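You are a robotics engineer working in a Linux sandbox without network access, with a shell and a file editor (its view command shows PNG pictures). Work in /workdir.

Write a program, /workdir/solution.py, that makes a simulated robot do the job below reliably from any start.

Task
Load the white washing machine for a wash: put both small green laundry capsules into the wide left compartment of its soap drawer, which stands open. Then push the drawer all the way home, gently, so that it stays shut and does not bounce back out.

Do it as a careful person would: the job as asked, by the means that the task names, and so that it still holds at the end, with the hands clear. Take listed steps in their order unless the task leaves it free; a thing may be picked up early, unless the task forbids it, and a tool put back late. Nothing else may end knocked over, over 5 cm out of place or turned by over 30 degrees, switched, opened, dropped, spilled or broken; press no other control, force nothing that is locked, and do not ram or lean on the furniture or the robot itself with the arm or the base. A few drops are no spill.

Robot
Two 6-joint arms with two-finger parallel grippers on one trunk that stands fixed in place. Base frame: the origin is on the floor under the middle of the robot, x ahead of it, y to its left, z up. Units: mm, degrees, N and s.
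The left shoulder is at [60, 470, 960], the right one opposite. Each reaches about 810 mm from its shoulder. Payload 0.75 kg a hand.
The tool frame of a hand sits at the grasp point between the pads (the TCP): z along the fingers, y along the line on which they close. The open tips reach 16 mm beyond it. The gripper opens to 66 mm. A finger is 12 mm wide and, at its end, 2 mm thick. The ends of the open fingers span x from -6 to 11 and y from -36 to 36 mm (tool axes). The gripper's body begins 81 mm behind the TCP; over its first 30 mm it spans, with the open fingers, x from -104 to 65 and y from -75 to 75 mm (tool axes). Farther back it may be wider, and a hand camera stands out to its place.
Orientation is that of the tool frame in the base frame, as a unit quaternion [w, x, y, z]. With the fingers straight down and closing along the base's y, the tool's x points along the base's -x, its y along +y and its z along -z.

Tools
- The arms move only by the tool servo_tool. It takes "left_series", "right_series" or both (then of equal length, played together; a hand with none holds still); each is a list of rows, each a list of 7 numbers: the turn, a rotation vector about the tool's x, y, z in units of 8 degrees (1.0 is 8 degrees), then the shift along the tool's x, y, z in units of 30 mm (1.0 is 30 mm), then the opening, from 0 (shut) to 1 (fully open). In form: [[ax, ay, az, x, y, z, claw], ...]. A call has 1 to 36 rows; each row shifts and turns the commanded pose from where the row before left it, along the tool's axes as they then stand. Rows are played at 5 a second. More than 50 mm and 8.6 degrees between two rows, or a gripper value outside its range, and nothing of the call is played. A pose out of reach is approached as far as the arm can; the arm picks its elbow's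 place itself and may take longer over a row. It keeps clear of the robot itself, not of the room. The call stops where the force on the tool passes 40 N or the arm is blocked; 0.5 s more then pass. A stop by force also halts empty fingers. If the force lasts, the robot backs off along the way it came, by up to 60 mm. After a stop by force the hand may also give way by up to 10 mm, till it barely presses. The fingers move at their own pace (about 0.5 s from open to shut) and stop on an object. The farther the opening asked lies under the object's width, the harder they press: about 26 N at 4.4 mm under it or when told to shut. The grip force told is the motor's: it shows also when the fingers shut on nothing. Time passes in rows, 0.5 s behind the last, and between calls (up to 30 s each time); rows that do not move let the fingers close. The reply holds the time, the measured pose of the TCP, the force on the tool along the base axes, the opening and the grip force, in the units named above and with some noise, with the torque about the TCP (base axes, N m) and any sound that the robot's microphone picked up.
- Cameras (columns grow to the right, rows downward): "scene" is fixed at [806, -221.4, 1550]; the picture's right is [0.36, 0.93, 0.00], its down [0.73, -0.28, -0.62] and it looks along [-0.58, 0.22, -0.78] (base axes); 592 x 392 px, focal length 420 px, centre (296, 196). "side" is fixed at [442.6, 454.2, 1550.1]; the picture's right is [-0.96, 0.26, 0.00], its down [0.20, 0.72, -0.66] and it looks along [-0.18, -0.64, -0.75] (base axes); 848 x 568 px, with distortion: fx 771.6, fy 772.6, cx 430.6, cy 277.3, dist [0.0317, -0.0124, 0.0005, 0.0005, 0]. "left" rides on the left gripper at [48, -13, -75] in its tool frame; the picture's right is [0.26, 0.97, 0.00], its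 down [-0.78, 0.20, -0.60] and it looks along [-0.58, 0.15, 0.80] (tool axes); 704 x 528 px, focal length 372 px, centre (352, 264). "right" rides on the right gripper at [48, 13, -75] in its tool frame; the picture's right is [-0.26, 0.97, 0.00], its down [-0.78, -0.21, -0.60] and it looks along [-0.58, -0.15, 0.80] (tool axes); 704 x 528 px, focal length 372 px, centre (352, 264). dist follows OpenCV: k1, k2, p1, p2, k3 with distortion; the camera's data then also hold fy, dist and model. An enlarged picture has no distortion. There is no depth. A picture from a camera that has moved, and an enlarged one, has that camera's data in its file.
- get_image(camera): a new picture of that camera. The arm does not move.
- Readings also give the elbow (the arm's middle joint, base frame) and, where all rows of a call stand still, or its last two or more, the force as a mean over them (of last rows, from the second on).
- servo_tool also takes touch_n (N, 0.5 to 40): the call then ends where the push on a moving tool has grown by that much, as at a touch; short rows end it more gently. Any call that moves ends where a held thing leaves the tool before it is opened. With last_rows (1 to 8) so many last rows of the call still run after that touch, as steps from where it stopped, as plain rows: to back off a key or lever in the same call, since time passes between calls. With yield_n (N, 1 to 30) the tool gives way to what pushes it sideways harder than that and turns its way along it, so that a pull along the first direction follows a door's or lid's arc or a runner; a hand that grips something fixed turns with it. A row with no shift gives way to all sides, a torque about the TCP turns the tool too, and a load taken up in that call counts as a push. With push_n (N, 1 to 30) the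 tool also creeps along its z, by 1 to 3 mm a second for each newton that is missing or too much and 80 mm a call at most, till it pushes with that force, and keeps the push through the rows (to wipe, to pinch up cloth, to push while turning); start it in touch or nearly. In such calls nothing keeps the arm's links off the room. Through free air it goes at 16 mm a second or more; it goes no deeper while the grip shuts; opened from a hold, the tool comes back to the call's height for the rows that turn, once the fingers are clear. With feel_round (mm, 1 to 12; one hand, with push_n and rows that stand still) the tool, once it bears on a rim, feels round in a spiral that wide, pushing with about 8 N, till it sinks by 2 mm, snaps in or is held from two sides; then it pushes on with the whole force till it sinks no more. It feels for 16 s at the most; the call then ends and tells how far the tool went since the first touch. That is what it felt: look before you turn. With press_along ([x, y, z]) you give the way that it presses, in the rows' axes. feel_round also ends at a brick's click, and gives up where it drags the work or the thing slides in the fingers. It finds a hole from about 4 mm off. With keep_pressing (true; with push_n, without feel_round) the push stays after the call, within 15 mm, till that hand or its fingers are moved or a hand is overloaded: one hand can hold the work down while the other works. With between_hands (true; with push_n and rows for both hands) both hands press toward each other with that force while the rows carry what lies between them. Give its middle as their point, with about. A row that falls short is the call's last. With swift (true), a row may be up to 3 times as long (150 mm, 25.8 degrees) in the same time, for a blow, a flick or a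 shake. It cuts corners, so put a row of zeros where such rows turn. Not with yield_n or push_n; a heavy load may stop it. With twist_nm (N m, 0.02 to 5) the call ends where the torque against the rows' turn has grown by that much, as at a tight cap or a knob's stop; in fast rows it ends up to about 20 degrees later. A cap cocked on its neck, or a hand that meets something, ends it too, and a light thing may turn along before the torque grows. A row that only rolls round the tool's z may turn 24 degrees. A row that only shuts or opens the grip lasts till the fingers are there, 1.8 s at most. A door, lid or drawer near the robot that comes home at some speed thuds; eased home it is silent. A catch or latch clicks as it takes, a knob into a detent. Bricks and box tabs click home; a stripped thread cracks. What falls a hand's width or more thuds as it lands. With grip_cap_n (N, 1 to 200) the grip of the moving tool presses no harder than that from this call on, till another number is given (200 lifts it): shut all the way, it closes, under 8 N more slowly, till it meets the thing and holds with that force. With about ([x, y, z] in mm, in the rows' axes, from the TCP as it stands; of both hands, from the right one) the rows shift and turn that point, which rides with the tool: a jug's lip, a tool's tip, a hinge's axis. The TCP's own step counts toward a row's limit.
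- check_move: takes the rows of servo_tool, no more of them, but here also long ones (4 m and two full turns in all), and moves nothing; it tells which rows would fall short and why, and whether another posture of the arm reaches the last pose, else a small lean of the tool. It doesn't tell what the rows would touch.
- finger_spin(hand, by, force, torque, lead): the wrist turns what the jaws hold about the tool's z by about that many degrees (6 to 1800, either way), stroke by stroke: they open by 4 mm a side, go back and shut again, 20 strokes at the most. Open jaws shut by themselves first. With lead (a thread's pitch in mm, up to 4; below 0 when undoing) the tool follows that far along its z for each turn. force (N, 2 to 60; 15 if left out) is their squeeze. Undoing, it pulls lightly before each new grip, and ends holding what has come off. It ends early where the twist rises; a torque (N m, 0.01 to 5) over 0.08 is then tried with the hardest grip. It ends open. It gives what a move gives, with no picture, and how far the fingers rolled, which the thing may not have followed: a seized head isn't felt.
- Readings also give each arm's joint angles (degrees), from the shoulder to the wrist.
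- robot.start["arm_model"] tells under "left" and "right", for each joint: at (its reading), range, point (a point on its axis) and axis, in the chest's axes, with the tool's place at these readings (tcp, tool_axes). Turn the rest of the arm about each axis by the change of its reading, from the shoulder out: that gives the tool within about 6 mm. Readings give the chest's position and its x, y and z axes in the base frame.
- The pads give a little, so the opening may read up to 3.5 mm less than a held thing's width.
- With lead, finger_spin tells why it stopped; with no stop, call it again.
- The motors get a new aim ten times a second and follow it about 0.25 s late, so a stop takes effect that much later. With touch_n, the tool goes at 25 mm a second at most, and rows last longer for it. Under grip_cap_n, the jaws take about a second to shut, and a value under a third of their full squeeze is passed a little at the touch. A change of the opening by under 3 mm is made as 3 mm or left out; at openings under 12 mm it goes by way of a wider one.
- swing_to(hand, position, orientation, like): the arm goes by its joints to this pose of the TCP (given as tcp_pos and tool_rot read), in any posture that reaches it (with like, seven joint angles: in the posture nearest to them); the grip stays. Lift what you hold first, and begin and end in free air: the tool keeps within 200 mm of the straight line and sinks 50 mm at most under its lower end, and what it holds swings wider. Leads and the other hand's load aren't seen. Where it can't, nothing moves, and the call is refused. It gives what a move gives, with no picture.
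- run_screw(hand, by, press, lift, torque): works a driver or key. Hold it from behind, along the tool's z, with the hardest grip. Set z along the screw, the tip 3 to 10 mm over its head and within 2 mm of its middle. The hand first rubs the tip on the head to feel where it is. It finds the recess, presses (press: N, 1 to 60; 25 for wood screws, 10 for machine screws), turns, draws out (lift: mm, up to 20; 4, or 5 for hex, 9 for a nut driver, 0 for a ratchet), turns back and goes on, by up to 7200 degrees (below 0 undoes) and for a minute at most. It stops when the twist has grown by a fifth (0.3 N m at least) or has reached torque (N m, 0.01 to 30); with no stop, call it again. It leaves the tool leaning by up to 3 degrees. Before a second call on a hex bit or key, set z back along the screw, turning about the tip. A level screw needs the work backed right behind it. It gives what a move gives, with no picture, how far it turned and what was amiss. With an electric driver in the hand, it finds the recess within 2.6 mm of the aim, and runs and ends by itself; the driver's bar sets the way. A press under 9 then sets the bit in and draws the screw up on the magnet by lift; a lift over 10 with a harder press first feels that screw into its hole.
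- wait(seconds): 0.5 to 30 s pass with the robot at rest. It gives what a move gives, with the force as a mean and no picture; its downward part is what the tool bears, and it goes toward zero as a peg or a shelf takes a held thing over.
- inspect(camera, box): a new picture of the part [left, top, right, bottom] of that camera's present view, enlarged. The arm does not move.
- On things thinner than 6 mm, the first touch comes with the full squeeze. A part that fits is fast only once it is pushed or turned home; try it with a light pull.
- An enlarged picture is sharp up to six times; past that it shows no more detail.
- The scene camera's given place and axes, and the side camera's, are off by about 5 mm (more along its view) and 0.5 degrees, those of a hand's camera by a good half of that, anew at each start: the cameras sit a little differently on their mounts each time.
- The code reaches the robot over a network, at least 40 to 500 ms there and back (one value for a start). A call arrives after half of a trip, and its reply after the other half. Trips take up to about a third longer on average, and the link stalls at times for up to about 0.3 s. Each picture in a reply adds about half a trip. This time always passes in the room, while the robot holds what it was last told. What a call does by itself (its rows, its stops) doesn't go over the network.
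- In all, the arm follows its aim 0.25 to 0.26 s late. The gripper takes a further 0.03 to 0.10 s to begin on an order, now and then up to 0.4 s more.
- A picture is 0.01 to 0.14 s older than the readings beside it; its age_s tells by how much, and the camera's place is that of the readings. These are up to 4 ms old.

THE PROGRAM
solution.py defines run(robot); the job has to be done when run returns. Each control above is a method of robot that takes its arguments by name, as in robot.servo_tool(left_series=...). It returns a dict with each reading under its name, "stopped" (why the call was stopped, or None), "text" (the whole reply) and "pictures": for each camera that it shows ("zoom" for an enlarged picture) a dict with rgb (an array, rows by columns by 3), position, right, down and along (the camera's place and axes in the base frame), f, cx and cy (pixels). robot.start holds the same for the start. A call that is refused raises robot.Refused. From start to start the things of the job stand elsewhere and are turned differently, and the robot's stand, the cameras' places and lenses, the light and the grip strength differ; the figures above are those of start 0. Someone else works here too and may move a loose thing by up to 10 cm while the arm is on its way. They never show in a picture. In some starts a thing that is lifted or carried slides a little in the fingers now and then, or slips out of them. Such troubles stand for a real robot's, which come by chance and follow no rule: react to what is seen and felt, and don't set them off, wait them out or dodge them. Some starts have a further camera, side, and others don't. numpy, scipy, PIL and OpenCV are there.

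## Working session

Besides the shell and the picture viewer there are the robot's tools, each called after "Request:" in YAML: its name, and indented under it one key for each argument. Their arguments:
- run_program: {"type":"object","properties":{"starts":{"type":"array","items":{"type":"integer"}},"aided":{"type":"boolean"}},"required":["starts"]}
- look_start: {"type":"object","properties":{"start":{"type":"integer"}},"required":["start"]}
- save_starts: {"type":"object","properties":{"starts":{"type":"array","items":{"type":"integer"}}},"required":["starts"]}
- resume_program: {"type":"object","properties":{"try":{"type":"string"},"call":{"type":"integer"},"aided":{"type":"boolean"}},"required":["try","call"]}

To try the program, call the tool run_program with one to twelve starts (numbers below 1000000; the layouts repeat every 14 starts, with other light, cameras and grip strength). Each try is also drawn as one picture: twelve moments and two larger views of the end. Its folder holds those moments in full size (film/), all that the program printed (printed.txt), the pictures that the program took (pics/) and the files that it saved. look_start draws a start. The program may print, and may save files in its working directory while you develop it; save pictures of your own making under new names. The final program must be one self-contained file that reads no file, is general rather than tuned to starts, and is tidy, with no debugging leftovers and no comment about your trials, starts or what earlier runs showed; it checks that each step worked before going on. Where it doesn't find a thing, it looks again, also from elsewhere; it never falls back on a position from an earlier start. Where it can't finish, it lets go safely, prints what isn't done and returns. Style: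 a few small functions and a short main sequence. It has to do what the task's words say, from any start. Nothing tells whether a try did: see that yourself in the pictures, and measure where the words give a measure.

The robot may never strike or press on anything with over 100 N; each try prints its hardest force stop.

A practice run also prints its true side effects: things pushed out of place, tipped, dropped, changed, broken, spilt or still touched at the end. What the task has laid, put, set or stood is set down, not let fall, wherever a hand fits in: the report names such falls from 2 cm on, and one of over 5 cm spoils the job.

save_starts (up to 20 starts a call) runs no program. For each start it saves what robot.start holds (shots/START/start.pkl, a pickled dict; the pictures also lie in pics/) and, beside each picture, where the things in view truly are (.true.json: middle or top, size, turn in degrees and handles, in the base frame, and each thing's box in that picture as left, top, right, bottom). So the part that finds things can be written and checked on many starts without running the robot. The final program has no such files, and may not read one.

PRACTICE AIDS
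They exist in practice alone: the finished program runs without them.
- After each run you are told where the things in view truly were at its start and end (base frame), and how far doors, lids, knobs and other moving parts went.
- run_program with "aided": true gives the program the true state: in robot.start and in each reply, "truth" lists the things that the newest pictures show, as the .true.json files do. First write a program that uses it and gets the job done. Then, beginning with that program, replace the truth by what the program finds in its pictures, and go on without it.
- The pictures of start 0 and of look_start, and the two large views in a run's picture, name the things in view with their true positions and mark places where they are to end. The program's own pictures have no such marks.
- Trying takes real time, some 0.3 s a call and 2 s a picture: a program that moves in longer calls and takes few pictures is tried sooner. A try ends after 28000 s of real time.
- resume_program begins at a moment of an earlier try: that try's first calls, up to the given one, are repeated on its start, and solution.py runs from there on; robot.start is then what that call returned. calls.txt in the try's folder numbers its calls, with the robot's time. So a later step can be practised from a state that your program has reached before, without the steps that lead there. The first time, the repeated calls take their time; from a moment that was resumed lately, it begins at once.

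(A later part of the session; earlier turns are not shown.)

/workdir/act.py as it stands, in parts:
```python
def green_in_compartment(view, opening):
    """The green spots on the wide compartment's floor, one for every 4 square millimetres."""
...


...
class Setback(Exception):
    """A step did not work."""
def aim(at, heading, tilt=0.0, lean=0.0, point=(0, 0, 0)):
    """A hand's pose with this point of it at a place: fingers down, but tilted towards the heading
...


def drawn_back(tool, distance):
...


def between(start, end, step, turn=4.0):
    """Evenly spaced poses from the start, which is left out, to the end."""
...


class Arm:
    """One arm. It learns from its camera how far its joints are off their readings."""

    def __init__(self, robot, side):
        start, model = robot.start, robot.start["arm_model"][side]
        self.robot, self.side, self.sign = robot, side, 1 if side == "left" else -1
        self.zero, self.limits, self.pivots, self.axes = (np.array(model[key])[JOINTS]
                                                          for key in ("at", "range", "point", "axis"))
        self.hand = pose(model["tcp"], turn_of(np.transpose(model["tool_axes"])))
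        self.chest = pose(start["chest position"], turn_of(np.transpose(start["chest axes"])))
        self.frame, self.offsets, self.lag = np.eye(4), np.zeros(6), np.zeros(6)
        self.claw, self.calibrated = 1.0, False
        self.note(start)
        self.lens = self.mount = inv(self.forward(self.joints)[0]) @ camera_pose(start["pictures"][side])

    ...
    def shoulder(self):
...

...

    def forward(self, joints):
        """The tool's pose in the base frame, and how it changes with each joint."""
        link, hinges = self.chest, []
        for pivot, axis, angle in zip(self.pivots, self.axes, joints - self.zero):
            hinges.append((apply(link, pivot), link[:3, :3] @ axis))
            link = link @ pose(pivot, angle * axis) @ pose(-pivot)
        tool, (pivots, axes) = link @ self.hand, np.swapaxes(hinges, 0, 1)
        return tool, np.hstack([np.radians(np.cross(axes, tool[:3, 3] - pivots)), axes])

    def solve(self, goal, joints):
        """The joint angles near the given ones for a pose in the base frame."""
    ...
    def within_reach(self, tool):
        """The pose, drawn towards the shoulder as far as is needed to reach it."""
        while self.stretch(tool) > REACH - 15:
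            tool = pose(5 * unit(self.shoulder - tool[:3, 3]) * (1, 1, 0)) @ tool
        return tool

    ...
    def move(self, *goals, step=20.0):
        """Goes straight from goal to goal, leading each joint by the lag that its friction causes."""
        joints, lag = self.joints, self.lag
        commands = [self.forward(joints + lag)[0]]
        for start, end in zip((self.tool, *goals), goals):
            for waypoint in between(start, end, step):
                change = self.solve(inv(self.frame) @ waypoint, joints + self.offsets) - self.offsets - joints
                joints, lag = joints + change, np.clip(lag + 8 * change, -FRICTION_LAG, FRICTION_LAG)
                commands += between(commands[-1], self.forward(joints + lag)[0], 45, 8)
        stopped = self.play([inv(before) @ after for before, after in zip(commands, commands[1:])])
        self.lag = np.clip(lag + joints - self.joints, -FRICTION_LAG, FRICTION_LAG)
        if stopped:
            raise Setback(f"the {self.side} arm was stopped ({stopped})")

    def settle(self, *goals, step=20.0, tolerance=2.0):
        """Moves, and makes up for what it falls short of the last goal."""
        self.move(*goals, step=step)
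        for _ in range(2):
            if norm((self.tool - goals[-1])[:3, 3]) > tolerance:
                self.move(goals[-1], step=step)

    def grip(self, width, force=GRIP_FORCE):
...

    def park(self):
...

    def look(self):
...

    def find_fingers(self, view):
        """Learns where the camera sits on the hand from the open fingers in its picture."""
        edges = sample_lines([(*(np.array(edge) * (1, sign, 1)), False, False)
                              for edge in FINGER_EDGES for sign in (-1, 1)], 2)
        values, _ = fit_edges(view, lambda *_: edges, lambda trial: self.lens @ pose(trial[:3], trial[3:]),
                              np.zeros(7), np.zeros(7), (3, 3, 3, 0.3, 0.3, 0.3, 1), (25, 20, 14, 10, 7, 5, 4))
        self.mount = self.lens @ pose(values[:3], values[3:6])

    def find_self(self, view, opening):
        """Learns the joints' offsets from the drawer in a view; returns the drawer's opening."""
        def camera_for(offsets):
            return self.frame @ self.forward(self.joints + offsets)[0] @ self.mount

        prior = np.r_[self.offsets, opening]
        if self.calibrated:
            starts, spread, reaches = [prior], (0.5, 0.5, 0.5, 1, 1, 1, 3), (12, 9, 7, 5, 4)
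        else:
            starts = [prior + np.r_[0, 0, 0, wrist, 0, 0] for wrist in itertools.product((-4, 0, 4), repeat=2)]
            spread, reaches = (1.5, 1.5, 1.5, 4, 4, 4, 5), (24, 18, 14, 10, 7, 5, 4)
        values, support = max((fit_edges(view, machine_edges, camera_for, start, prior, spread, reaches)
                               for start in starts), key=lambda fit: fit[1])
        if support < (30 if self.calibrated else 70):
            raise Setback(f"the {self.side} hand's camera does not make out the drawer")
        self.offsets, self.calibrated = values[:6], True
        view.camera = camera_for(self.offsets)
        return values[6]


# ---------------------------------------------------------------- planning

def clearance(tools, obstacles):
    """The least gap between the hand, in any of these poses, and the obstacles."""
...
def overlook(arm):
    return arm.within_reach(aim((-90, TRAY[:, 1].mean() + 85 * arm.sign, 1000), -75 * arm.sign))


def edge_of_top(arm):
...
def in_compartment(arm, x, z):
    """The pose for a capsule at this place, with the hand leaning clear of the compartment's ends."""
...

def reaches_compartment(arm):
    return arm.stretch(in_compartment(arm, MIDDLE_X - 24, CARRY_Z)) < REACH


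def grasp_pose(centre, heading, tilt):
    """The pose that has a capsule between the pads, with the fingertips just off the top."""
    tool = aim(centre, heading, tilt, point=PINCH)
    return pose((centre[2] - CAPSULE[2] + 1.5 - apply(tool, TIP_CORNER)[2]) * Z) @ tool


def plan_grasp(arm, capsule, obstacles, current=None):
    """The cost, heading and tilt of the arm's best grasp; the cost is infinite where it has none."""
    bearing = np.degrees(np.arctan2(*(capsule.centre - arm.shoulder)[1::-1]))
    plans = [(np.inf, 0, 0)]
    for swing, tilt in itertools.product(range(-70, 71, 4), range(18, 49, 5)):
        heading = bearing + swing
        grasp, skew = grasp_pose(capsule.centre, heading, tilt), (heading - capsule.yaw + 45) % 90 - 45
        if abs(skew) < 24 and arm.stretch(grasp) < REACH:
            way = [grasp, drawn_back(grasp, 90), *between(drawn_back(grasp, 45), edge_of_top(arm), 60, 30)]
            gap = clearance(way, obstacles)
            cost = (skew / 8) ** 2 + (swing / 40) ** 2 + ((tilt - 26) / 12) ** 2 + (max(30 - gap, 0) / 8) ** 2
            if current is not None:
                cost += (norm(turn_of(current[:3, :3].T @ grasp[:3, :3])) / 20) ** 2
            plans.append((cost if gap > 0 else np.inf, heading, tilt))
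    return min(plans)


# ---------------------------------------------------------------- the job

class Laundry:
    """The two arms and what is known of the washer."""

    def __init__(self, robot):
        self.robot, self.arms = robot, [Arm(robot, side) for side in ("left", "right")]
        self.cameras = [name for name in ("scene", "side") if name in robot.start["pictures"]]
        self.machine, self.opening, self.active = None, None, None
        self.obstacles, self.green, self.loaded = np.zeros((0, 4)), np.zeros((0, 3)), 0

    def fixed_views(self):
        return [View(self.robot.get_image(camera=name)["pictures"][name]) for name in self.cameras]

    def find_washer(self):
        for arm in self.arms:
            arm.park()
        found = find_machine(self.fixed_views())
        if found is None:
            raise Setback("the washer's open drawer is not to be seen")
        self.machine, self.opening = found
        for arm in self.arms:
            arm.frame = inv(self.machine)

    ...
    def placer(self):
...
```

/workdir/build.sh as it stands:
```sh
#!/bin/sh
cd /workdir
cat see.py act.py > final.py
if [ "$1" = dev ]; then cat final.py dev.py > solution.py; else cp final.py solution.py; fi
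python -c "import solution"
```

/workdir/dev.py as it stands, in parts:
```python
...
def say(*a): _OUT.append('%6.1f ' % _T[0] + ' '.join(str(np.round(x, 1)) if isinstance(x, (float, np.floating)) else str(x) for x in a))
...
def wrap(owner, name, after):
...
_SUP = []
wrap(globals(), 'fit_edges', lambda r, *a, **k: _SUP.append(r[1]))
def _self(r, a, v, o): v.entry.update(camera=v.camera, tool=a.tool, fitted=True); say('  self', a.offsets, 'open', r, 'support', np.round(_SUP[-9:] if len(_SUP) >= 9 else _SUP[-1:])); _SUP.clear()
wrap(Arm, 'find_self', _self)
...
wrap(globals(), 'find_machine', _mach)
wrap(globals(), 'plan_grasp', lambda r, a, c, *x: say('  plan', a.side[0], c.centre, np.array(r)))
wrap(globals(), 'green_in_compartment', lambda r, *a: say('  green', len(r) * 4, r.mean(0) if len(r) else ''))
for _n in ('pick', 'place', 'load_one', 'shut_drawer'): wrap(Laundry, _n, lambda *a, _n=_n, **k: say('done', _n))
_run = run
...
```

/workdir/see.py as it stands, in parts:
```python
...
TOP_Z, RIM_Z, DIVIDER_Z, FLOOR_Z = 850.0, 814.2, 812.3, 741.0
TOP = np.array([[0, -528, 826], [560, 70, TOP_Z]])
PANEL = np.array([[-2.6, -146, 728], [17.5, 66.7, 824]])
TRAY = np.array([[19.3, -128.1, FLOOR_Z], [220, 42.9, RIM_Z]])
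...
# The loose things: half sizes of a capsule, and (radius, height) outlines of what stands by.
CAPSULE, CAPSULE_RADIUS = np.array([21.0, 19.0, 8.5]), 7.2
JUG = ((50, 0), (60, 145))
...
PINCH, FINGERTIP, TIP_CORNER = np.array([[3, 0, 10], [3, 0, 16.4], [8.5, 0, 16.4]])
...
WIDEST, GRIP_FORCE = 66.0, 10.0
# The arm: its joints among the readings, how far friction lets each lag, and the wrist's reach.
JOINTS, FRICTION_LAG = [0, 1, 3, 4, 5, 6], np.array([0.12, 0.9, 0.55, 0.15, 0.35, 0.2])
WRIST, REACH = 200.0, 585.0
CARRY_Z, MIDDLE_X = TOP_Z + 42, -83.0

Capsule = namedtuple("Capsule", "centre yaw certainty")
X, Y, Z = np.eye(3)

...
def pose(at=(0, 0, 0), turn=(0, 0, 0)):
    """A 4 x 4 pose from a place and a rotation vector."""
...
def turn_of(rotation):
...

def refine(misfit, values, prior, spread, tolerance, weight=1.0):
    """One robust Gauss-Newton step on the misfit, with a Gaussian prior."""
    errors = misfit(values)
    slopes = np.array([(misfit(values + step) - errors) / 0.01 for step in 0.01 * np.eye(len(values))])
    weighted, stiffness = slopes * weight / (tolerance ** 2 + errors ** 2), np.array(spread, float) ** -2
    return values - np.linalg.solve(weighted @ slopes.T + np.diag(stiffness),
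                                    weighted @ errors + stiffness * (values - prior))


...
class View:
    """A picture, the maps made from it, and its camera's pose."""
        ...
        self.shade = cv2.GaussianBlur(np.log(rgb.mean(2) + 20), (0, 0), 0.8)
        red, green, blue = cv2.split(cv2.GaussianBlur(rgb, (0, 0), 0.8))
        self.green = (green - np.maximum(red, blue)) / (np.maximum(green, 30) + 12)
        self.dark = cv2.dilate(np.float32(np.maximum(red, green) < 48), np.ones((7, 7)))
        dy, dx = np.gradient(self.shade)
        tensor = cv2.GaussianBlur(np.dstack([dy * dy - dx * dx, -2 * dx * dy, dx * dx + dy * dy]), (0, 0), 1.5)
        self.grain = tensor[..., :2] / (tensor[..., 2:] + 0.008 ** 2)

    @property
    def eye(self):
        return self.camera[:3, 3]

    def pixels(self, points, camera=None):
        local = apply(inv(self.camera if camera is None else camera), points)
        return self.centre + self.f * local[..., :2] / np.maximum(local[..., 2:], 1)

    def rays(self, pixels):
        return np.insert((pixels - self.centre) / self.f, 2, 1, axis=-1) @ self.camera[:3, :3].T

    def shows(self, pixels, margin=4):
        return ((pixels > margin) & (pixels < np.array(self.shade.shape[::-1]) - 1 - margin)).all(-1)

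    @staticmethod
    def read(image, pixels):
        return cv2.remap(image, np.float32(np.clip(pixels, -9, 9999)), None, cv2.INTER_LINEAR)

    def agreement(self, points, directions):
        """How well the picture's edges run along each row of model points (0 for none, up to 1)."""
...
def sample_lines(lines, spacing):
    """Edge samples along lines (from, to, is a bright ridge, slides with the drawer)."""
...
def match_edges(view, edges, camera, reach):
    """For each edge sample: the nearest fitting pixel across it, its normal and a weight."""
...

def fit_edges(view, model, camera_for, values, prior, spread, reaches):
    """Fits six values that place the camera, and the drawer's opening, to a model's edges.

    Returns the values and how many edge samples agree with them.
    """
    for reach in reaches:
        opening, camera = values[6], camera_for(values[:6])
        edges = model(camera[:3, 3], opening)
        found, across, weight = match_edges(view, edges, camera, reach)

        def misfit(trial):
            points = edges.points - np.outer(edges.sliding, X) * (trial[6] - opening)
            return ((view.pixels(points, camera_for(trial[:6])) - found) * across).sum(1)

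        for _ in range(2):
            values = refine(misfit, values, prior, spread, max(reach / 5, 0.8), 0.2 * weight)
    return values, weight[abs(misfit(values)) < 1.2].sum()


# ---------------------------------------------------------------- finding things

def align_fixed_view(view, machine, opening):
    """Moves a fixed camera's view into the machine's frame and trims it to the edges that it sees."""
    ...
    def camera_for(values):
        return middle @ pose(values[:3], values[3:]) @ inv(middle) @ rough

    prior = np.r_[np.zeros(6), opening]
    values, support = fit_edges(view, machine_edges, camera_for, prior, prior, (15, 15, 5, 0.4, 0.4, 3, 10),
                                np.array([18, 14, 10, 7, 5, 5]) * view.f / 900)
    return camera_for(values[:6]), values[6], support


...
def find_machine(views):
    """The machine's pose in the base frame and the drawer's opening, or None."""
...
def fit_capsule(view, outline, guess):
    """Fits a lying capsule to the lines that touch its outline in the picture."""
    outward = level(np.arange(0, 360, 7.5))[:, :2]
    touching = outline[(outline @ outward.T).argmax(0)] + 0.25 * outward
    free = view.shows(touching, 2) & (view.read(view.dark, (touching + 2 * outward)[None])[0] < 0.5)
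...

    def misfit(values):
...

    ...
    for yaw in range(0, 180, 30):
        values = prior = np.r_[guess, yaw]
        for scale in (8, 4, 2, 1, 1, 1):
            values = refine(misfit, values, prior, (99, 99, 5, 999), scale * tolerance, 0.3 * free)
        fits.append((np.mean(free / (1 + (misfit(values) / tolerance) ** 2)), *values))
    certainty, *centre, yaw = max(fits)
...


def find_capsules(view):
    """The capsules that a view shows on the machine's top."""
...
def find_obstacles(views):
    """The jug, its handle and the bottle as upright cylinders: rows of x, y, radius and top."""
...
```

```bash
cd /workdir && python - <<'E'
s=open('see.py').read()
def rep(a,b):
    global s
    assert s.count(a)==1,(a,s.count(a))
    s=s.replace(a,b)
rep("np.array([21.0, 19.0, 8.5]), 7.2","np.array([20.0, 18.0, 8.6]), 6.9")
rep("[0.12, 0.9, 0.55, 0.15, 0.35, 0.2]","[0.14, 1.08, 0.58, 0.16, 0.4, 0.2]")
rep('''def refine(misfit, values, prior, spread, tolerance, weight=1.0):
    """One robust Gauss-Newton step on the misfit, with a Gaussian prior."""
    errors = misfit(values)
    slopes = np.array([(misfit(values + step) - errors) / 0.01 for step in 0.01 * np.eye(len(values))])
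    weighted, stiffness = slopes * weight / (tolerance ** 2 + errors ** 2), np.array(spread, float) ** -2
    return values - np.linalg.solve(weighted @ slopes.T + np.diag(stiffness),
                                    weighted @ errors + stiffness * (values - prior))
''','''def spread(*deviations):
    return np.diag(np.square(deviations))


def refine(misfit, values, prior, tolerance, weight):
    """One robust Gauss-Newton step from the values, given a prior belief; returns the new belief."""
    errors, trust = misfit(values), inv(prior.doubt)
    slopes = np.array([(misfit(values + step) - errors) / 0.01 for step in 0.01 * np.eye(len(values))])
    weighted = slopes * weight / (tolerance ** 2 + errors ** 2)
    doubt = inv(weighted @ slopes.T + trust)
    return Belief(values - doubt @ (weighted @ errors + trust @ (values - prior.values)), doubt)
''')
rep('''Capsule = namedtuple("Capsule", "centre yaw certainty")
''','''Belief = namedtuple("Belief", "values doubt")
Capsule = namedtuple("Capsule", "centre yaw certainty")
''')
a=s.index("def fit_edges");b=s.index("# ---------------------------------------------------------------- finding")
s=s[:a]+'''def fit_edges(view, model, camera_for, prior, reaches, nudge=0):
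    """Fits values that place the camera, the last of them the drawer's opening, to a model's edges.

    Returns the new belief and how many edge samples agree with it.
    """
    values = prior.values + nudge
    for reach in reaches:
        opening, camera = values[-1], camera_for(values)
        edges = model(camera[:3, 3], opening)
        found, across, weight = match_edges(view, edges, camera, reach)

        def misfit(trial):
            points = edges.points - np.outer(edges.sliding, X) * (trial[-1] - opening)
            return ((view.pixels(points, camera_for(trial)) - found) * across).sum(1)

        for _ in range(2):
            values, doubt = refine(misfit, values, prior, max(reach / 5, 0.8), 0.15 * weight)
    return Belief(values, doubt), weight[abs(misfit(values)) < 1.2].sum()


'''+s[b:]
rep('''        return middle @ pose(values[:3], values[3:]) @ inv(middle) @ rough

    prior = np.r_[np.zeros(6), opening]
    values, support = fit_edges(view, machine_edges, camera_for, prior, prior, (15, 15, 5, 0.4, 0.4, 3, 10),
                                np.array([18, 14, 10, 7, 5, 5]) * view.f / 900)
    return camera_for(values[:6]), values[6], support
''','''        return middle @ pose(values[:3], values[3:6]) @ inv(middle) @ rough

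    prior = Belief(np.r_[np.zeros(6), opening], spread(15, 15, 5, 0.4, 0.4, 3, 10))
    fit, support = fit_edges(view, machine_edges, camera_for, prior, np.array([18, 14, 10, 7, 5, 5]) * view.f / 900)
    return camera_for(fit.values), fit.values[-1], support
''')
rep('''        values = prior = np.r_[guess, yaw]
        for scale in (8, 4, 2, 1, 1, 1):
            values = refine(misfit, values, prior, (99, 99, 5, 999), scale * tolerance, 0.3 * free)
''','''        values, _ = prior = Belief(np.r_[guess, yaw], spread(99, 99, 4, 999))
        for scale in (8, 4, 2, 1, 1, 1):
            values, _ = refine(misfit, values, prior, scale * tolerance, 0.2 * free)
''')
open('see.py','w').write(s)

s=open('act.py').read()
rep('''        self.frame, self.offsets, self.lag = np.eye(4), np.zeros(6), np.zeros(6)
        self.claw, self.calibrated = 1.0, False
''','''        self.machine, self.lag, self.claw, self.calibrated = np.eye(4), np.zeros(6), 1.0, False
        self.errors = Belief(np.zeros(9), spread(1.2, 1.2, 1.2, 3, 3, 3, 7, 7, 2.5))
''')
rep('''    """One arm. It learns from its camera how far its joints are off their readings."""
''','''    """One arm. From its camera it learns its errors: how far each joint is off its reading, and the
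    machine off its supposed place. The drawer's opening is kept with them, as the last value."""
''')
rep('''    @property
    def tool(self):
        return self.frame @ self.forward(self.joints + self.offsets)[0]
''','''    @property
    def frame(self):
        return pose((*self.errors.values[6:8], 0)) @ inv(self.machine)

    @property
    def opening(self):
        return self.errors.values[-1]

    @property
    def tool(self):
        return self.tool_for(self.errors.values)
''')
rep('''    def forward(self, joints):''','''    def tool_for(self, errors):
        return pose((*errors[6:8], 0)) @ inv(self.machine) @ self.forward(self.joints + errors[:6])[0]

    def forward(self, joints):''')
rep("        joints, lag = self.joints, self.lag\n","        joints, lag, offsets = self.joints, self.lag, self.errors.values[:6]\n")
rep("joints + self.offsets) - self.offsets - joints","joints + offsets) - offsets - joints")
rep("tolerance=2.0","tolerance=3.0")
a=s.index("    def find_fingers");b=s.index("# ---------------------------------------------------------------- planning")
s=s[:a]+'''    def find_fingers(self, view):
        """Learns where the camera sits on the hand from the open fingers in its picture."""
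        def mount_for(values):
            return self.lens @ pose(values[:3], values[3:6])

        edges = sample_lines([(*(np.array(edge) * (1, sign, 1)), False, False)
                              for edge in FINGER_EDGES for sign in (-1, 1)], 2)
        prior = Belief(np.zeros(7), spread(3, 3, 3, 0.3, 0.3, 0.3, 1))
        self.mount = mount_for(fit_edges(view, lambda *_: edges, mount_for, prior, (25, 20, 14, 10, 7, 5, 4))[0].values)

    def find_self(self, view):
        """Learns the errors from the washer's edges in a view; tells whether it saw enough of them."""
        def best_fit(nudges, reaches):
            return max((fit_edges(view, machine_edges, lambda errors: self.tool_for(errors) @ self.mount,
                                  prior, reaches, nudge) for nudge in nudges), key=lambda fit: fit[1])

        prior = Belief(self.errors.values, self.errors.doubt + spread(*[0.15] * 6, 0, 0, 1))
        each, rough = np.eye(9), 0
        if not self.calibrated:
            nudges = [roll * each[3] + pitch * each[4] for roll, pitch in itertools.product((-4, 0, 4), repeat=2)]
            rough = best_fit(nudges, (24, 18, 14, 10, 7, 5))[0].values - prior.values
        shifts = (-5, 0, 5) if self.calibrated else range(-24, 25, 6)
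        errors, support = best_fit([rough + shift * each[6] for shift in shifts], (12, 9, 7, 5, 4))
        enough = support > (45 if self.calibrated else 90)
        if enough:
            self.errors, self.calibrated = errors, True
        view.camera = self.tool @ self.mount
        return enough


'''+s[b:]
rep("aim((-90, TRAY[:, 1].mean() + 85 * arm.sign, 1000), -75 * arm.sign)","aim((-95, 68 * arm.sign - 40, 1005), -90 * arm.sign)")
a=s.index("def reaches_compartment");b=s.index("def grasp_pose");s=s[:a]+s[b:]
a=s.index("def plan_grasp")
s=s[:a]+'''def plan_grasp(arm, capsule, obstacles, current=None):
    """The arm's best way to take a capsule, by preference near its current pose; or none, at infinite cost."""
    bearing, choices = np.degrees(np.arctan2(*(capsule.centre - arm.shoulder)[1::-1])), []
    for swing, tilt in itertools.product(range(-68, 69, 4), range(18, 55, 4)):
        tool, skew = grasp_pose(capsule.centre, bearing + swing, tilt), (bearing + swing - capsule.yaw + 45) % 90 - 45
        stretch = arm.stretch(tool)
        if stretch < FULL_REACH:
            turn = 0 if current is None else norm(turn_of(current[:3, :3].T @ tool[:3, :3]))
            burdens = skew / 8, swing / 40, (tilt - 28) / 14, max(stretch - EASY_REACH, 0) / 12, turn / 20
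            choices.append(Grasp(norm(burdens) ** 2, tool))
    best = Grasp(np.inf, None)
    for cost, tool in sorted(choices, key=lambda grasp: grasp.cost):
        if cost > best.cost:
            break
        gap = clearance([tool, drawn_back(tool, 90), *between(drawn_back(tool, 45), edge_of_top(arm), 60, 30)],
                        obstacles)
        cost += (max(25 - gap, 0) / 7) ** 2
        if gap > 0 and cost < best.cost:
            best = Grasp(cost, tool)
    return best


def plan_handover(giver, taker, obstacles):
    """The giver's pose for setting a capsule down on the top where the taker reaches it well."""
    middle, plans = (giver.shoulder + taker.shoulder) / 2, []
    for x, y in itertools.product((55, 90), middle[1] + np.arange(-120, 121, 40)):
        capsule = Capsule(np.array([x, min(y, TOP[1, 1] - 50), TOP_Z + CAPSULE[2] + 2]), 45, 1)
        give, take = (plan_grasp(arm, capsule, obstacles) for arm in (giver, taker))
        plans.append(Grasp(give.cost + take.cost + x / 100, give.tool))
    return min(plans, key=lambda plan: plan.cost)


# ---------------------------------------------------------------- the job

class Laundry:
    """The two arms and what is known of the washer."""

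    def __init__(self, robot):
        self.robot, self.arms = robot, [Arm(robot, side) for side in ("left", "right")]
        self.placer = self.helper = self.active = None
        self.green, self.loaded = np.zeros((0, 3)), 0

    def fixed_views(self):
        return [View(self.robot.get_image(camera=name)["pictures"][name])
                for name in ("scene", "side") if name in self.robot.start["pictures"]]

    def find_washer(self):
        for arm in self.arms:
            arm.park()
        found = find_machine(self.fixed_views())
        if found is None:
            raise Setback("the washer's open drawer is not to be seen")
        for arm in self.arms:
            arm.machine, arm.errors.values[-1] = found
        self.placer, self.helper = sorted(self.arms, key=lambda arm: abs(arm.shoulder[1]))

    def use(self, arm):
        """Brings this arm over the drawer, with the other out of the way; returns its view from there."""
        if self.active not in (None, arm):
            self.active.park()
        self.active = arm
        for shift in (0, 30, -30):
            arm.move(arm.within_reach(pose((shift, shift * arm.sign, abs(shift))) @ overlook(arm)))
            view = arm.look()
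            if not arm.calibrated:
                arm.find_fingers(view)
            if arm.find_self(view):
                return view
        raise Setback(f"the {arm.side} hand's camera does not make out the drawer")

    def count_loaded(self):
        green = green_in_compartment(self.use(self.placer), self.placer.opening)
        self.loaded += len(green) > len(self.green) + 100
        self.green = green
        return self.loaded

    def survey(self, arm):
        """Looks over the top; returns each capsule on it with the obstacles to taking it."""
        views, capsules = [], []
        for heading in (-50, -15):
            arm.move(arm.within_reach(aim((-70, 130 * arm.sign - 100, 1020), heading * arm.sign, 25)))
            views.append(arm.look())
            arm.find_self(views[-1])
        for view in self.fixed_views():
            view.camera, _, support = align_fixed_view(view, arm.machine, arm.opening)
            views += [view] if support > 60 else []
        for capsule in sorted((each for view in views for each in find_capsules(view)), key=lambda c: -c.certainty):
            if all(norm((capsule.centre - other.centre)[:2]) > 32 for other in capsules):
                capsules.append(capsule)
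        obstacles = np.vstack([*([*each.centre[:2], 24, TOP_Z + 18] for each in capsules), find_obstacles(views)])
        return [(capsule, np.delete(obstacles, index, 0)) for index, capsule in enumerate(capsules)]

    def pick(self, arm, capsule, obstacles):
        """Closes in on a capsule, looking again at each stage, and lifts it."""
        grasp = plan_grasp(arm, capsule, obstacles).tool
        for distance in (90, 34, 34, 34, 34):
            arm.settle(drawn_back(grasp, distance), tolerance=6)
            expected = capsule.centre
            capsule = min(find_capsules(arm.look()), key=lambda each: norm(each.centre - expected), default=None)
            if capsule is None or norm(capsule.centre - expected) > 30:
                raise Setback("a capsule was no longer where it had been seen")
            grasp = plan_grasp(arm, capsule, obstacles, arm.tool).tool
            if grasp is None:
                raise Setback("a capsule lies out of reach")
            offset = inv(grasp) @ arm.tool
            if distance < 90 and norm(offset[:2, 3]) < 8 and norm(turn_of(offset[:3, :3])) < 10:
                break
        else:
            raise Setback("the hand did not line up with a capsule")
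        arm.settle(grasp, step=8, tolerance=4)
        arm.grip(0)
        if not arm.holding:
            raise Setback("the fingers missed a capsule")
        arm.settle(pose(18 * Z) @ drawn_back(grasp, 22), step=8, tolerance=6)

    def hand_over(self, obstacles):
        """Sets the helper's capsule down on the top, within the placer's reach."""
        arm, spot = self.helper, plan_handover(self.helper, self.placer, obstacles).tool
        if spot is None:
            raise Setback("there is no free place that both arms reach")
        arm.settle(pose(35 * Z) @ spot, step=15, tolerance=6)
        arm.settle(spot, step=6)
        arm.grip(WIDEST)
        arm.move(drawn_back(spot, 70), step=12)

    def place(self):
        """Sets the placer's capsule down in the freer end of the wide compartment."""
        arm = self.placer
        back_taken = len(self.green) > 75 and self.green[:, 0].mean() > MIDDLE_X
        x = TRAY[0, 0] - arm.opening + 53 if back_taken else -60
        arm.settle(edge_of_top(arm), in_compartment(arm, x, CARRY_Z), step=15, tolerance=6)
        arm.find_self(arm.look())
        for z in (RIM_Z + 15, FLOOR_Z + 19):
            arm.settle(in_compartment(arm, x, z), step=8)
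        if not arm.holding or arm.tool[2, 3] > FLOOR_Z + 50:
            raise Setback("a capsule did not get down into the compartment")
        arm.grip(arm.width + 12)
        arm.move(in_compartment(arm, x, CARRY_Z), step=10)

    def withdraw(self):
        """Lifts the working hand clear and opens it."""
        arm = self.active
        arm.move(arm.within_reach(pose(max(945 - arm.tool[2, 3], 0) * Z) @ arm.tool))
        arm.grip(WIDEST)

    def fetch_capsule(self):
        """Brings one capsule into the compartment, or within the placer's reach if it lies too far off."""
        def easiest(arm, found):
            return min(((plan_grasp(arm, *each).cost, *each) for each in found),
                       key=lambda choice: choice[0], default=(np.inf, None, None))

        found = self.survey(self.placer)
        cost, capsule, obstacles = easiest(self.placer, found)
        if cost < easiest(self.helper, found)[0] + 7:
            self.pick(self.placer, capsule, obstacles)
            return self.place()
        self.use(self.helper)
        cost, capsule, obstacles = easiest(self.helper, self.survey(self.helper))
        if cost == np.inf:
            raise Setback("no capsule is to be seen within reach")
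        self.pick(self.helper, capsule, obstacles)
        return self.hand_over(obstacles)

    def shut_drawer(self):
        arm = self.placer

        def pushing(x, z=808):
            return aim((x, -25, z), -90 * arm.sign, 0, np.interp(x, (-190, -60), (20, 40)), FINGERTIP)

        face = PANEL[0, 0] - arm.opening
        arm.grip(0)
        arm.move(pushing(face - 28, 870))
        arm.settle(pushing(face - 28), step=10)
        arm.move(pushing(-60), pushing(-25), step=5)
        try:
            for x in (-20, -15, -10, -5, 0, 5, 10, 15):
                arm.move(pushing(x), step=2)
        except Setback:
            pass
        arm.move(pushing(-40), pushing(-60, 900))
        arm.grip(WIDEST)
        arm.move(overlook(arm))
        arm.look()
        arm.move(aim((-130, -20, 930), -50 * arm.sign, 10))
        arm.look()
        self.fixed_views()


def run(robot):
    job = Laundry(robot)
    job.find_washer()
    for _ in range(6):
        if job.count_loaded() == 2:
            break
        try:
            job.fetch_capsule()
        except Setback as setback:
            print(setback)
        job.withdraw()
    job.shut_drawer()
    job.placer.park()
'''
rep("self.stretch(tool) > REACH - 15","self.stretch(tool) > EASY_REACH")
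open('act.py','w').write(s)
s=open('see.py').read()
rep("WRIST, REACH = 200.0, 585.0","WRIST, EASY_REACH, FULL_REACH = 200.0, 570.0, 597.0")
rep('''X, Y, Z = np.eye(3)''','''Grasp = namedtuple("Grasp", "cost tool")
X, Y, Z = np.eye(3)''')
open('see.py','w').write(s)
s=open('dev.py').read()
rep("def _self(r, a, v, o): v.entry.update(camera=v.camera, tool=a.tool, fitted=True); say('  self', a.offsets, 'open', r, 'support', np.round(_SUP[-9:] if len(_SUP) >= 9 else _SUP[-1:])); _SUP.clear()",
"def _self(r, a, v): d = (v.camera - v.entry['camera'])[:3, 3]; v.entry.update(camera=v.camera, tool=a.tool, fitted=r, errors=a.errors, mount=a.mount, machine=a.machine); say('  self', r, a.errors.values, 'shift', d, 'support', np.round(_SUP[-9:]).astype(int)); _SUP.clear()")
rep("wrap(globals(), 'plan_grasp', lambda r, a, c, *x: say('  plan', a.side[0], c.centre, np.array(r)))",
"wrap(globals(), 'plan_grasp', lambda r, a, c, *x: c.certainty < 1 and say('  plan', a.side[0], c.centre, float(r.cost), *([] if r.tool is None else ['head', np.degrees(np.arctan2(r.tool[1, 2], r.tool[0, 2])), 'tilt', np.degrees(np.arccos(-r.tool[2, 2])), 'stretch', a.stretch(r.tool)])))")
rep("('pick', 'place', 'load_one', 'shut_drawer')","('pick', 'place', 'hand_over', 'shut_drawer')")
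open('dev.py','w').write(s)
E
./build.sh dev && python test_see.py | head -8
```

```text
0 scene [13.7 -0.8] yaw -0.1 op 178 sup 284 [ 0.5 -0.4 -1.7]7/0.55 [-0.4 -0.4 -2. ]1/0.59 | side [-5.  -0.3] yaw -0.3 op 179 sup 214 [ 2.1 -2.7 -2.3]1/0.58 [ 1.  -0.7 -1.1]-1/0.61 | 3s
1 scene [-4.6 11.5] yaw -0.1 op 181 sup 275 [ 0.4 -1.6 -1.5]1/0.85 [-0.2 -2.  -1.8]1/0.77 | side [ 0.7 -1.7] yaw -0.1 op 180 sup 221 [ 0.  -2.1 -1.9]1/0.77 [ 0.  -1.6 -2. ]1/0.70 | 3s
2 scene [ 1.5 -2.2] yaw -0.2 op 180 sup 239 [-0.4 -3.6 -1.7]1/0.73 [ 0.2 -2.5 -1.4]-1/0.82 | side [-0.6  3. ] yaw 0.5 op 179 sup 174 [ 2.5  1.  -2.1]-1/0.73 [ 1.5  0.5 -2.1]1/0.80 | 3s
3 scene [2.8 8. ] yaw -0.5 op 177 sup 185 [ 4.2  3.7 -1.4]-0/0.58 [-0.1  4.2 -1.3]-3/0.66 | side [-1.1 -2.6] yaw -0.2 op 180 sup 217 [ 0.1 -1.9 -2.4]-2/0.50 [ 0.1 -1.1 -1.7]-0/0.57 | 3s
4 scene [ -8.6 -23.5] yaw -0.9 op 184 sup 217 [ 3.5 -1.5 -1.1]89/0.46 [ 2.1  8.5 -1.1]-19/0.49 | side [-4.5  2.3] yaw -0.4 op 181 sup 237 [ 0.2  0.7 -2.5]1/0.74 [ 0.5  0.8 -2.7]0/0.79 | 3s
5 scene [0.3 4.7] yaw -0.7 op 177 sup 259 [ 3.4 -2.5 -1.6]88/0.49 [-0.3  2.9 -0.7]87/0.52 | side [-2.1 -0.8] yaw -0.3 op 181 sup 271 [-0.6  0.3 -1.5]-4/0.76 [ 0.3  0.2 -1.8]0/0.76 | 3s
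6 scene [ 3.2 -5.4] yaw 0.2 op 181 sup 257 [ 2.1 -2.7 -0.6]86/0.57 [ 2.6 -0.9 -1. ]-16/0.57 | side [-0.1 -1.4] yaw -0.2 op 180 sup 242 [-0.5 -0.  -1.3]4/0.54 [ 0.2  0.  -1.3]0/0.93 | 3s
7 scene [3.8 2.8] yaw 0.7 op 182 sup 265 [-0.4  7.8 -0.9]-0/0.92 [ 2.4  2.2 -1.3]-2/0.85 | side [3.3 5.2] yaw 0.2 op 180 sup 245 [-0.7 -3.  -2.6]-2/0.65 [-0.5 -1.6 -1.8]0/0.72 | 3sTraceback (most recent call last):
  File "/workdir/test_see.py", line 20, in <module>
    for r in Pool(2).imap(one,range(20)): print(r,flush=True)
                                          ~~~~~^^^^^^^^^^^^^^
BrokenPipeError: [Errno 32] Broken pipe
Exception ignored on flushing sys.stdout:
BrokenPipeError: [Errno 32] Broken pipe
Exception ignored in: <function Pool.__del__ at 0x7f1ffed51d00>
Traceback (most recent call last):
OSError: [Errno 9] Bad file descriptor
```

Request:
run_program:
  starts: [0,8]
  aided: true

```text
start 0: the program crashed; ended at 198 s after 111 calls; force stops 1, the hardest at 40 N; side effects: none; picture: runs/007_start0/film.png
truly, at the start (base frame, mm): laundry capsule middle [561.0, -9.0, 859.0], turned 90.0 degrees; washing machine soap drawer inside top [370.0, 49.0, 741.0], turned -90.0 degrees; laundry capsule middle [544.0, -203.0, 859.0], turned 101.0 degrees; washing machine soap drawer middle [347.0, 5.0, 770.0], slid to 180.0 (shut 0.0, open 200.0); washing machine program dial middle [436.0, -175.0, 776.0], turned to 0.0 degrees (shut 0.0, open 315.0); washing machine power button middle [444.0, -330.0, 760.0], slid to -0.0 (shut 0.0, open 2.0); tumble dryer start button middle [424.0, 195.0, 760.0], slid to -0.0 (shut 0.0, open 2.0); powder scale tare button middle [524.0, 275.0, 869.0], slid to -0.0 (shut 0.0, open 2.0); open detergent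 bottle middle [670.0, -300.0, 935.0], turned -90.0 degrees; washing machine start button middle [444.0, -435.0, 760.0], slid to -0.0 (shut 0.0, open 2.0); monday lid middle [371.0, -529.0, 857.0], turned to -0.0 degrees (shut 0.0, open 100.0); tumble dryer power button middle [424.0, 300.0, 760.0], slid to -0.0 (shut 0.0, open 2.0); tuesday lid middle [371.0, -560.0, 857.0], turned to -0.0 degrees (shut 0.0, open 100.0); powder scale middle [610.0, 330.0, 859.0], turned -90.0 degrees; wednesday lid middle [371.0, -591.0, 857.0], turned to -0.0 degrees (shut 0.0, open 100.0); calcium tablet middle [476.0, -580.0, 842.0], turned -90.0 degrees
truly, at the end (base frame, mm): washing machine soap drawer middle [527.0, 5.0, 770.0], slid to -0.0 (shut 0.0, open 200.0); monday lid middle [371.0, -529.0, 857.0], turned to -0.0 degrees (shut 0.0, open 100.0); tuesday lid middle [371.0, -560.0, 857.0], turned to -0.0 degrees (shut 0.0, open 100.0); wednesday lid middle [371.0, -591.0, 857.0], turned to -0.0 degrees (shut 0.0, open 100.0); powder scale tare button middle [524.0, 275.0, 869.0], slid to -0.0 (shut 0.0, open 2.0); thursday lid middle [371.0, -622.0, 857.0], turned to -0.0 degrees (shut 0.0, open 100.0); pill organiser middle [375.0, -622.0, 845.0], turned -90.0 degrees; washing machine power button middle [444.0, -330.0, 760.0], slid to -0.0 (shut 0.0, open 2.0); washing machine start button middle [444.0, -435.0, 760.0], slid to -0.0 (shut 0.0, open 2.0); calcium tablet middle [476.0, -580.0, 842.0], turned -90.0 degrees; friday lid middle [371.0, -653.0, 857.0], turned to -0.0 degrees (shut 0.0, open 100.0); calcium tablet middle [465.0, -609.0, 842.0], turned -90.0 degrees; pill dish middle [485.0, -600.0, 842.0], turned -90.0 degrees; vitamin tablet middle [505.0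, -592.0, 842.0], turned -90.0 degrees; powder scale middle [610.0, 330.0, 859.0], turned -90.0 degrees; saturday lid middle [371.0, -684.0, 857.0], turned to -0.0 degrees (shut 0.0, open 100.0)
truly, parts that move: washing machine soap drawer slides from 0 (shut) to 200 (open) mm: 180 at the start, -0 to 180 on the way, -0 at the end; washing machine program dial turns from 0 (shut) to 315 (open) degrees: 0 at the start, 0 to 0 on the way, 0 at the end; washing machine power button slides from 0 (shut) to 2 (open) mm: -0 at the start, -0 to -0 on the way, -0 at the end; tumble dryer start button slides from 0 (shut) to 2 (open) mm: -0 at the start, -0 to -0 on the way, -0 at the end; powder scale tare button slides from 0 (shut) to 2 (open) mm: -0 at the start, -0 to -0 on the way, -0 at the end; washing machine start button slides from 0 (shut) to 2 (open) mm: -0 at the start, -0 to -0 on the way, -0 at the end; monday lid turns from 0 (shut) to 100 (open) degrees: -0 at the start, -0 to -0 on the way, -0 at the end; tumble dryer power button slides from 0 (shut) to 2 (open) mm: -0 at the start, -0 to -0 on the way, -0 at the end
Traceback (most recent call last):
  File "solution.py", line 797, in run
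    open('debug.txt', 'w').write('\n'.join(_OUT) + '\n'); pickle.dump((robot.start, _LOG), open('log.pkl', 'wb'))
                                                          ~~~~~~~~~~~^^^^^^^^^^^^^^^^^^^^^^^^^^^^^^^^^^^^^^^^^^^^
_pickle.PicklingError: Can't pickle <class '<run_path>.Belief'>: import of module '<run_path>' failed

start 8: the program crashed; ended at 133 s after 80 calls; force stops 1, the hardest at 40 N; side effects: none; picture: runs/007_start8/film.png
truly, at the start (base frame, mm): laundry capsule middle [582.0, 126.0, 859.0], turned 81.0 degrees; washing machine soap drawer inside top [370.0, 99.0, 741.0], turned -90.0 degrees; laundry capsule middle [493.0, -13.0, 859.0], turned 150.0 degrees; washing machine soap drawer middle [347.0, 55.0, 770.0], slid to 180.0 (shut 0.0, open 200.0); washing machine program dial middle [436.0, -125.0, 776.0], turned to 0.0 degrees (shut 0.0, open 315.0); powder scale tare button middle [524.0, 325.0, 869.0], slid to -0.0 (shut 0.0, open 2.0); tumble dryer start button middle [424.0, 245.0, 760.0], slid to -0.0 (shut 0.0, open 2.0); tumble dryer power button middle [424.0, 350.0, 760.0], slid to -0.0 (shut 0.0, open 2.0); measuring jug middle [695.0, -60.0, 922.0], turned -90.0 degrees
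truly, at the end (base frame, mm): washing machine soap drawer middle [527.0, 55.0, 770.0], slid to -0.0 (shut 0.0, open 200.0); monday lid middle [371.0, -479.0, 857.0], turned to -0.0 degrees (shut 0.0, open 100.0); tuesday lid middle [371.0, -510.0, 857.0], turned to -0.0 degrees (shut 0.0, open 100.0); wednesday lid middle [371.0, -541.0, 857.0], turned to -0.0 degrees (shut 0.0, open 100.0); thursday lid middle [371.0, -572.0, 857.0], turned to -0.0 degrees (shut 0.0, open 100.0); pill organiser middle [375.0, -572.0, 845.0], turned -90.0 degrees; powder scale tare button middle [524.0, 325.0, 869.0], slid to -0.0 (shut 0.0, open 2.0); friday lid middle [371.0, -603.0, 857.0], turned to -0.0 degrees (shut 0.0, open 100.0); calcium tablet middle [465.0, -559.0, 842.0], turned -90.0 degrees; washing machine start button middle [444.0, -385.0, 760.0], slid to -0.0 (shut 0.0, open 2.0); saturday lid middle [371.0, -634.0, 857.0], turned to -0.0 degrees (shut 0.0, open 100.0); pill dish middle [485.0, -550.0, 842.0], turned -90.0 degrees; washing machine power button middle [444.0, -280.0, 760.0], slid to -0.0 (shut 0.0, open 2.0); sunday lid middle [371.0, -665.0, 857.0], turned to -0.0 degrees (shut 0.0, open 100.0); powder scale middle [610.0, 380.0, 859.0], turned -90.0 degrees; nail tip stand middle [595.0, -540.0, 848.0], turned -85.0 degrees
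truly, parts that move: washing machine soap drawer slides from 0 (shut) to 200 (open) mm: 180 at the start, -0 to 180 on the way, -0 at the end; washing machine program dial turns from 0 (shut) to 315 (open) degrees: 0 at the start, 0 to 0 on the way, 0 at the end; powder scale tare button slides from 0 (shut) to 2 (open) mm: -0 at the start, -0 to -0 on the way, -0 at the end; tumble dryer start button slides from 0 (shut) to 2 (open) mm: -0 at the start, -0 to -0 on the way, -0 at the end; tumble dryer power button slides from 0 (shut) to 2 (open) mm: -0 at the start, -0 to -0 on the way, -0 at the end; tumble dryer program dial turns from 0 (shut) to 315 (open) degrees: 0 at the start, 0 to 0 on the way, 0 at the end; monday lid turns from 0 (shut) to 100 (open) degrees: -0 at the start, -0 to -0 on the way, -0 at the end; tuesday lid turns from 0 (shut) to 100 (open) degrees: -0 at the start, -0 to -0 on the way, -0 at the end
Traceback (most recent call last):
  File "solution.py", line 797, in run
    open('debug.txt', 'w').write('\n'.join(_OUT) + '\n'); pickle.dump((robot.start, _LOG), open('log.pkl', 'wb'))
                                                          ~~~~~~~~~~~^^^^^^^^^^^^^^^^^^^^^^^^^^^^^^^^^^^^^^^^^^^^
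_pickle.PicklingError: Can't pickle <class '<run_path>.Belief'>: import of module '<run_path>' failed
```

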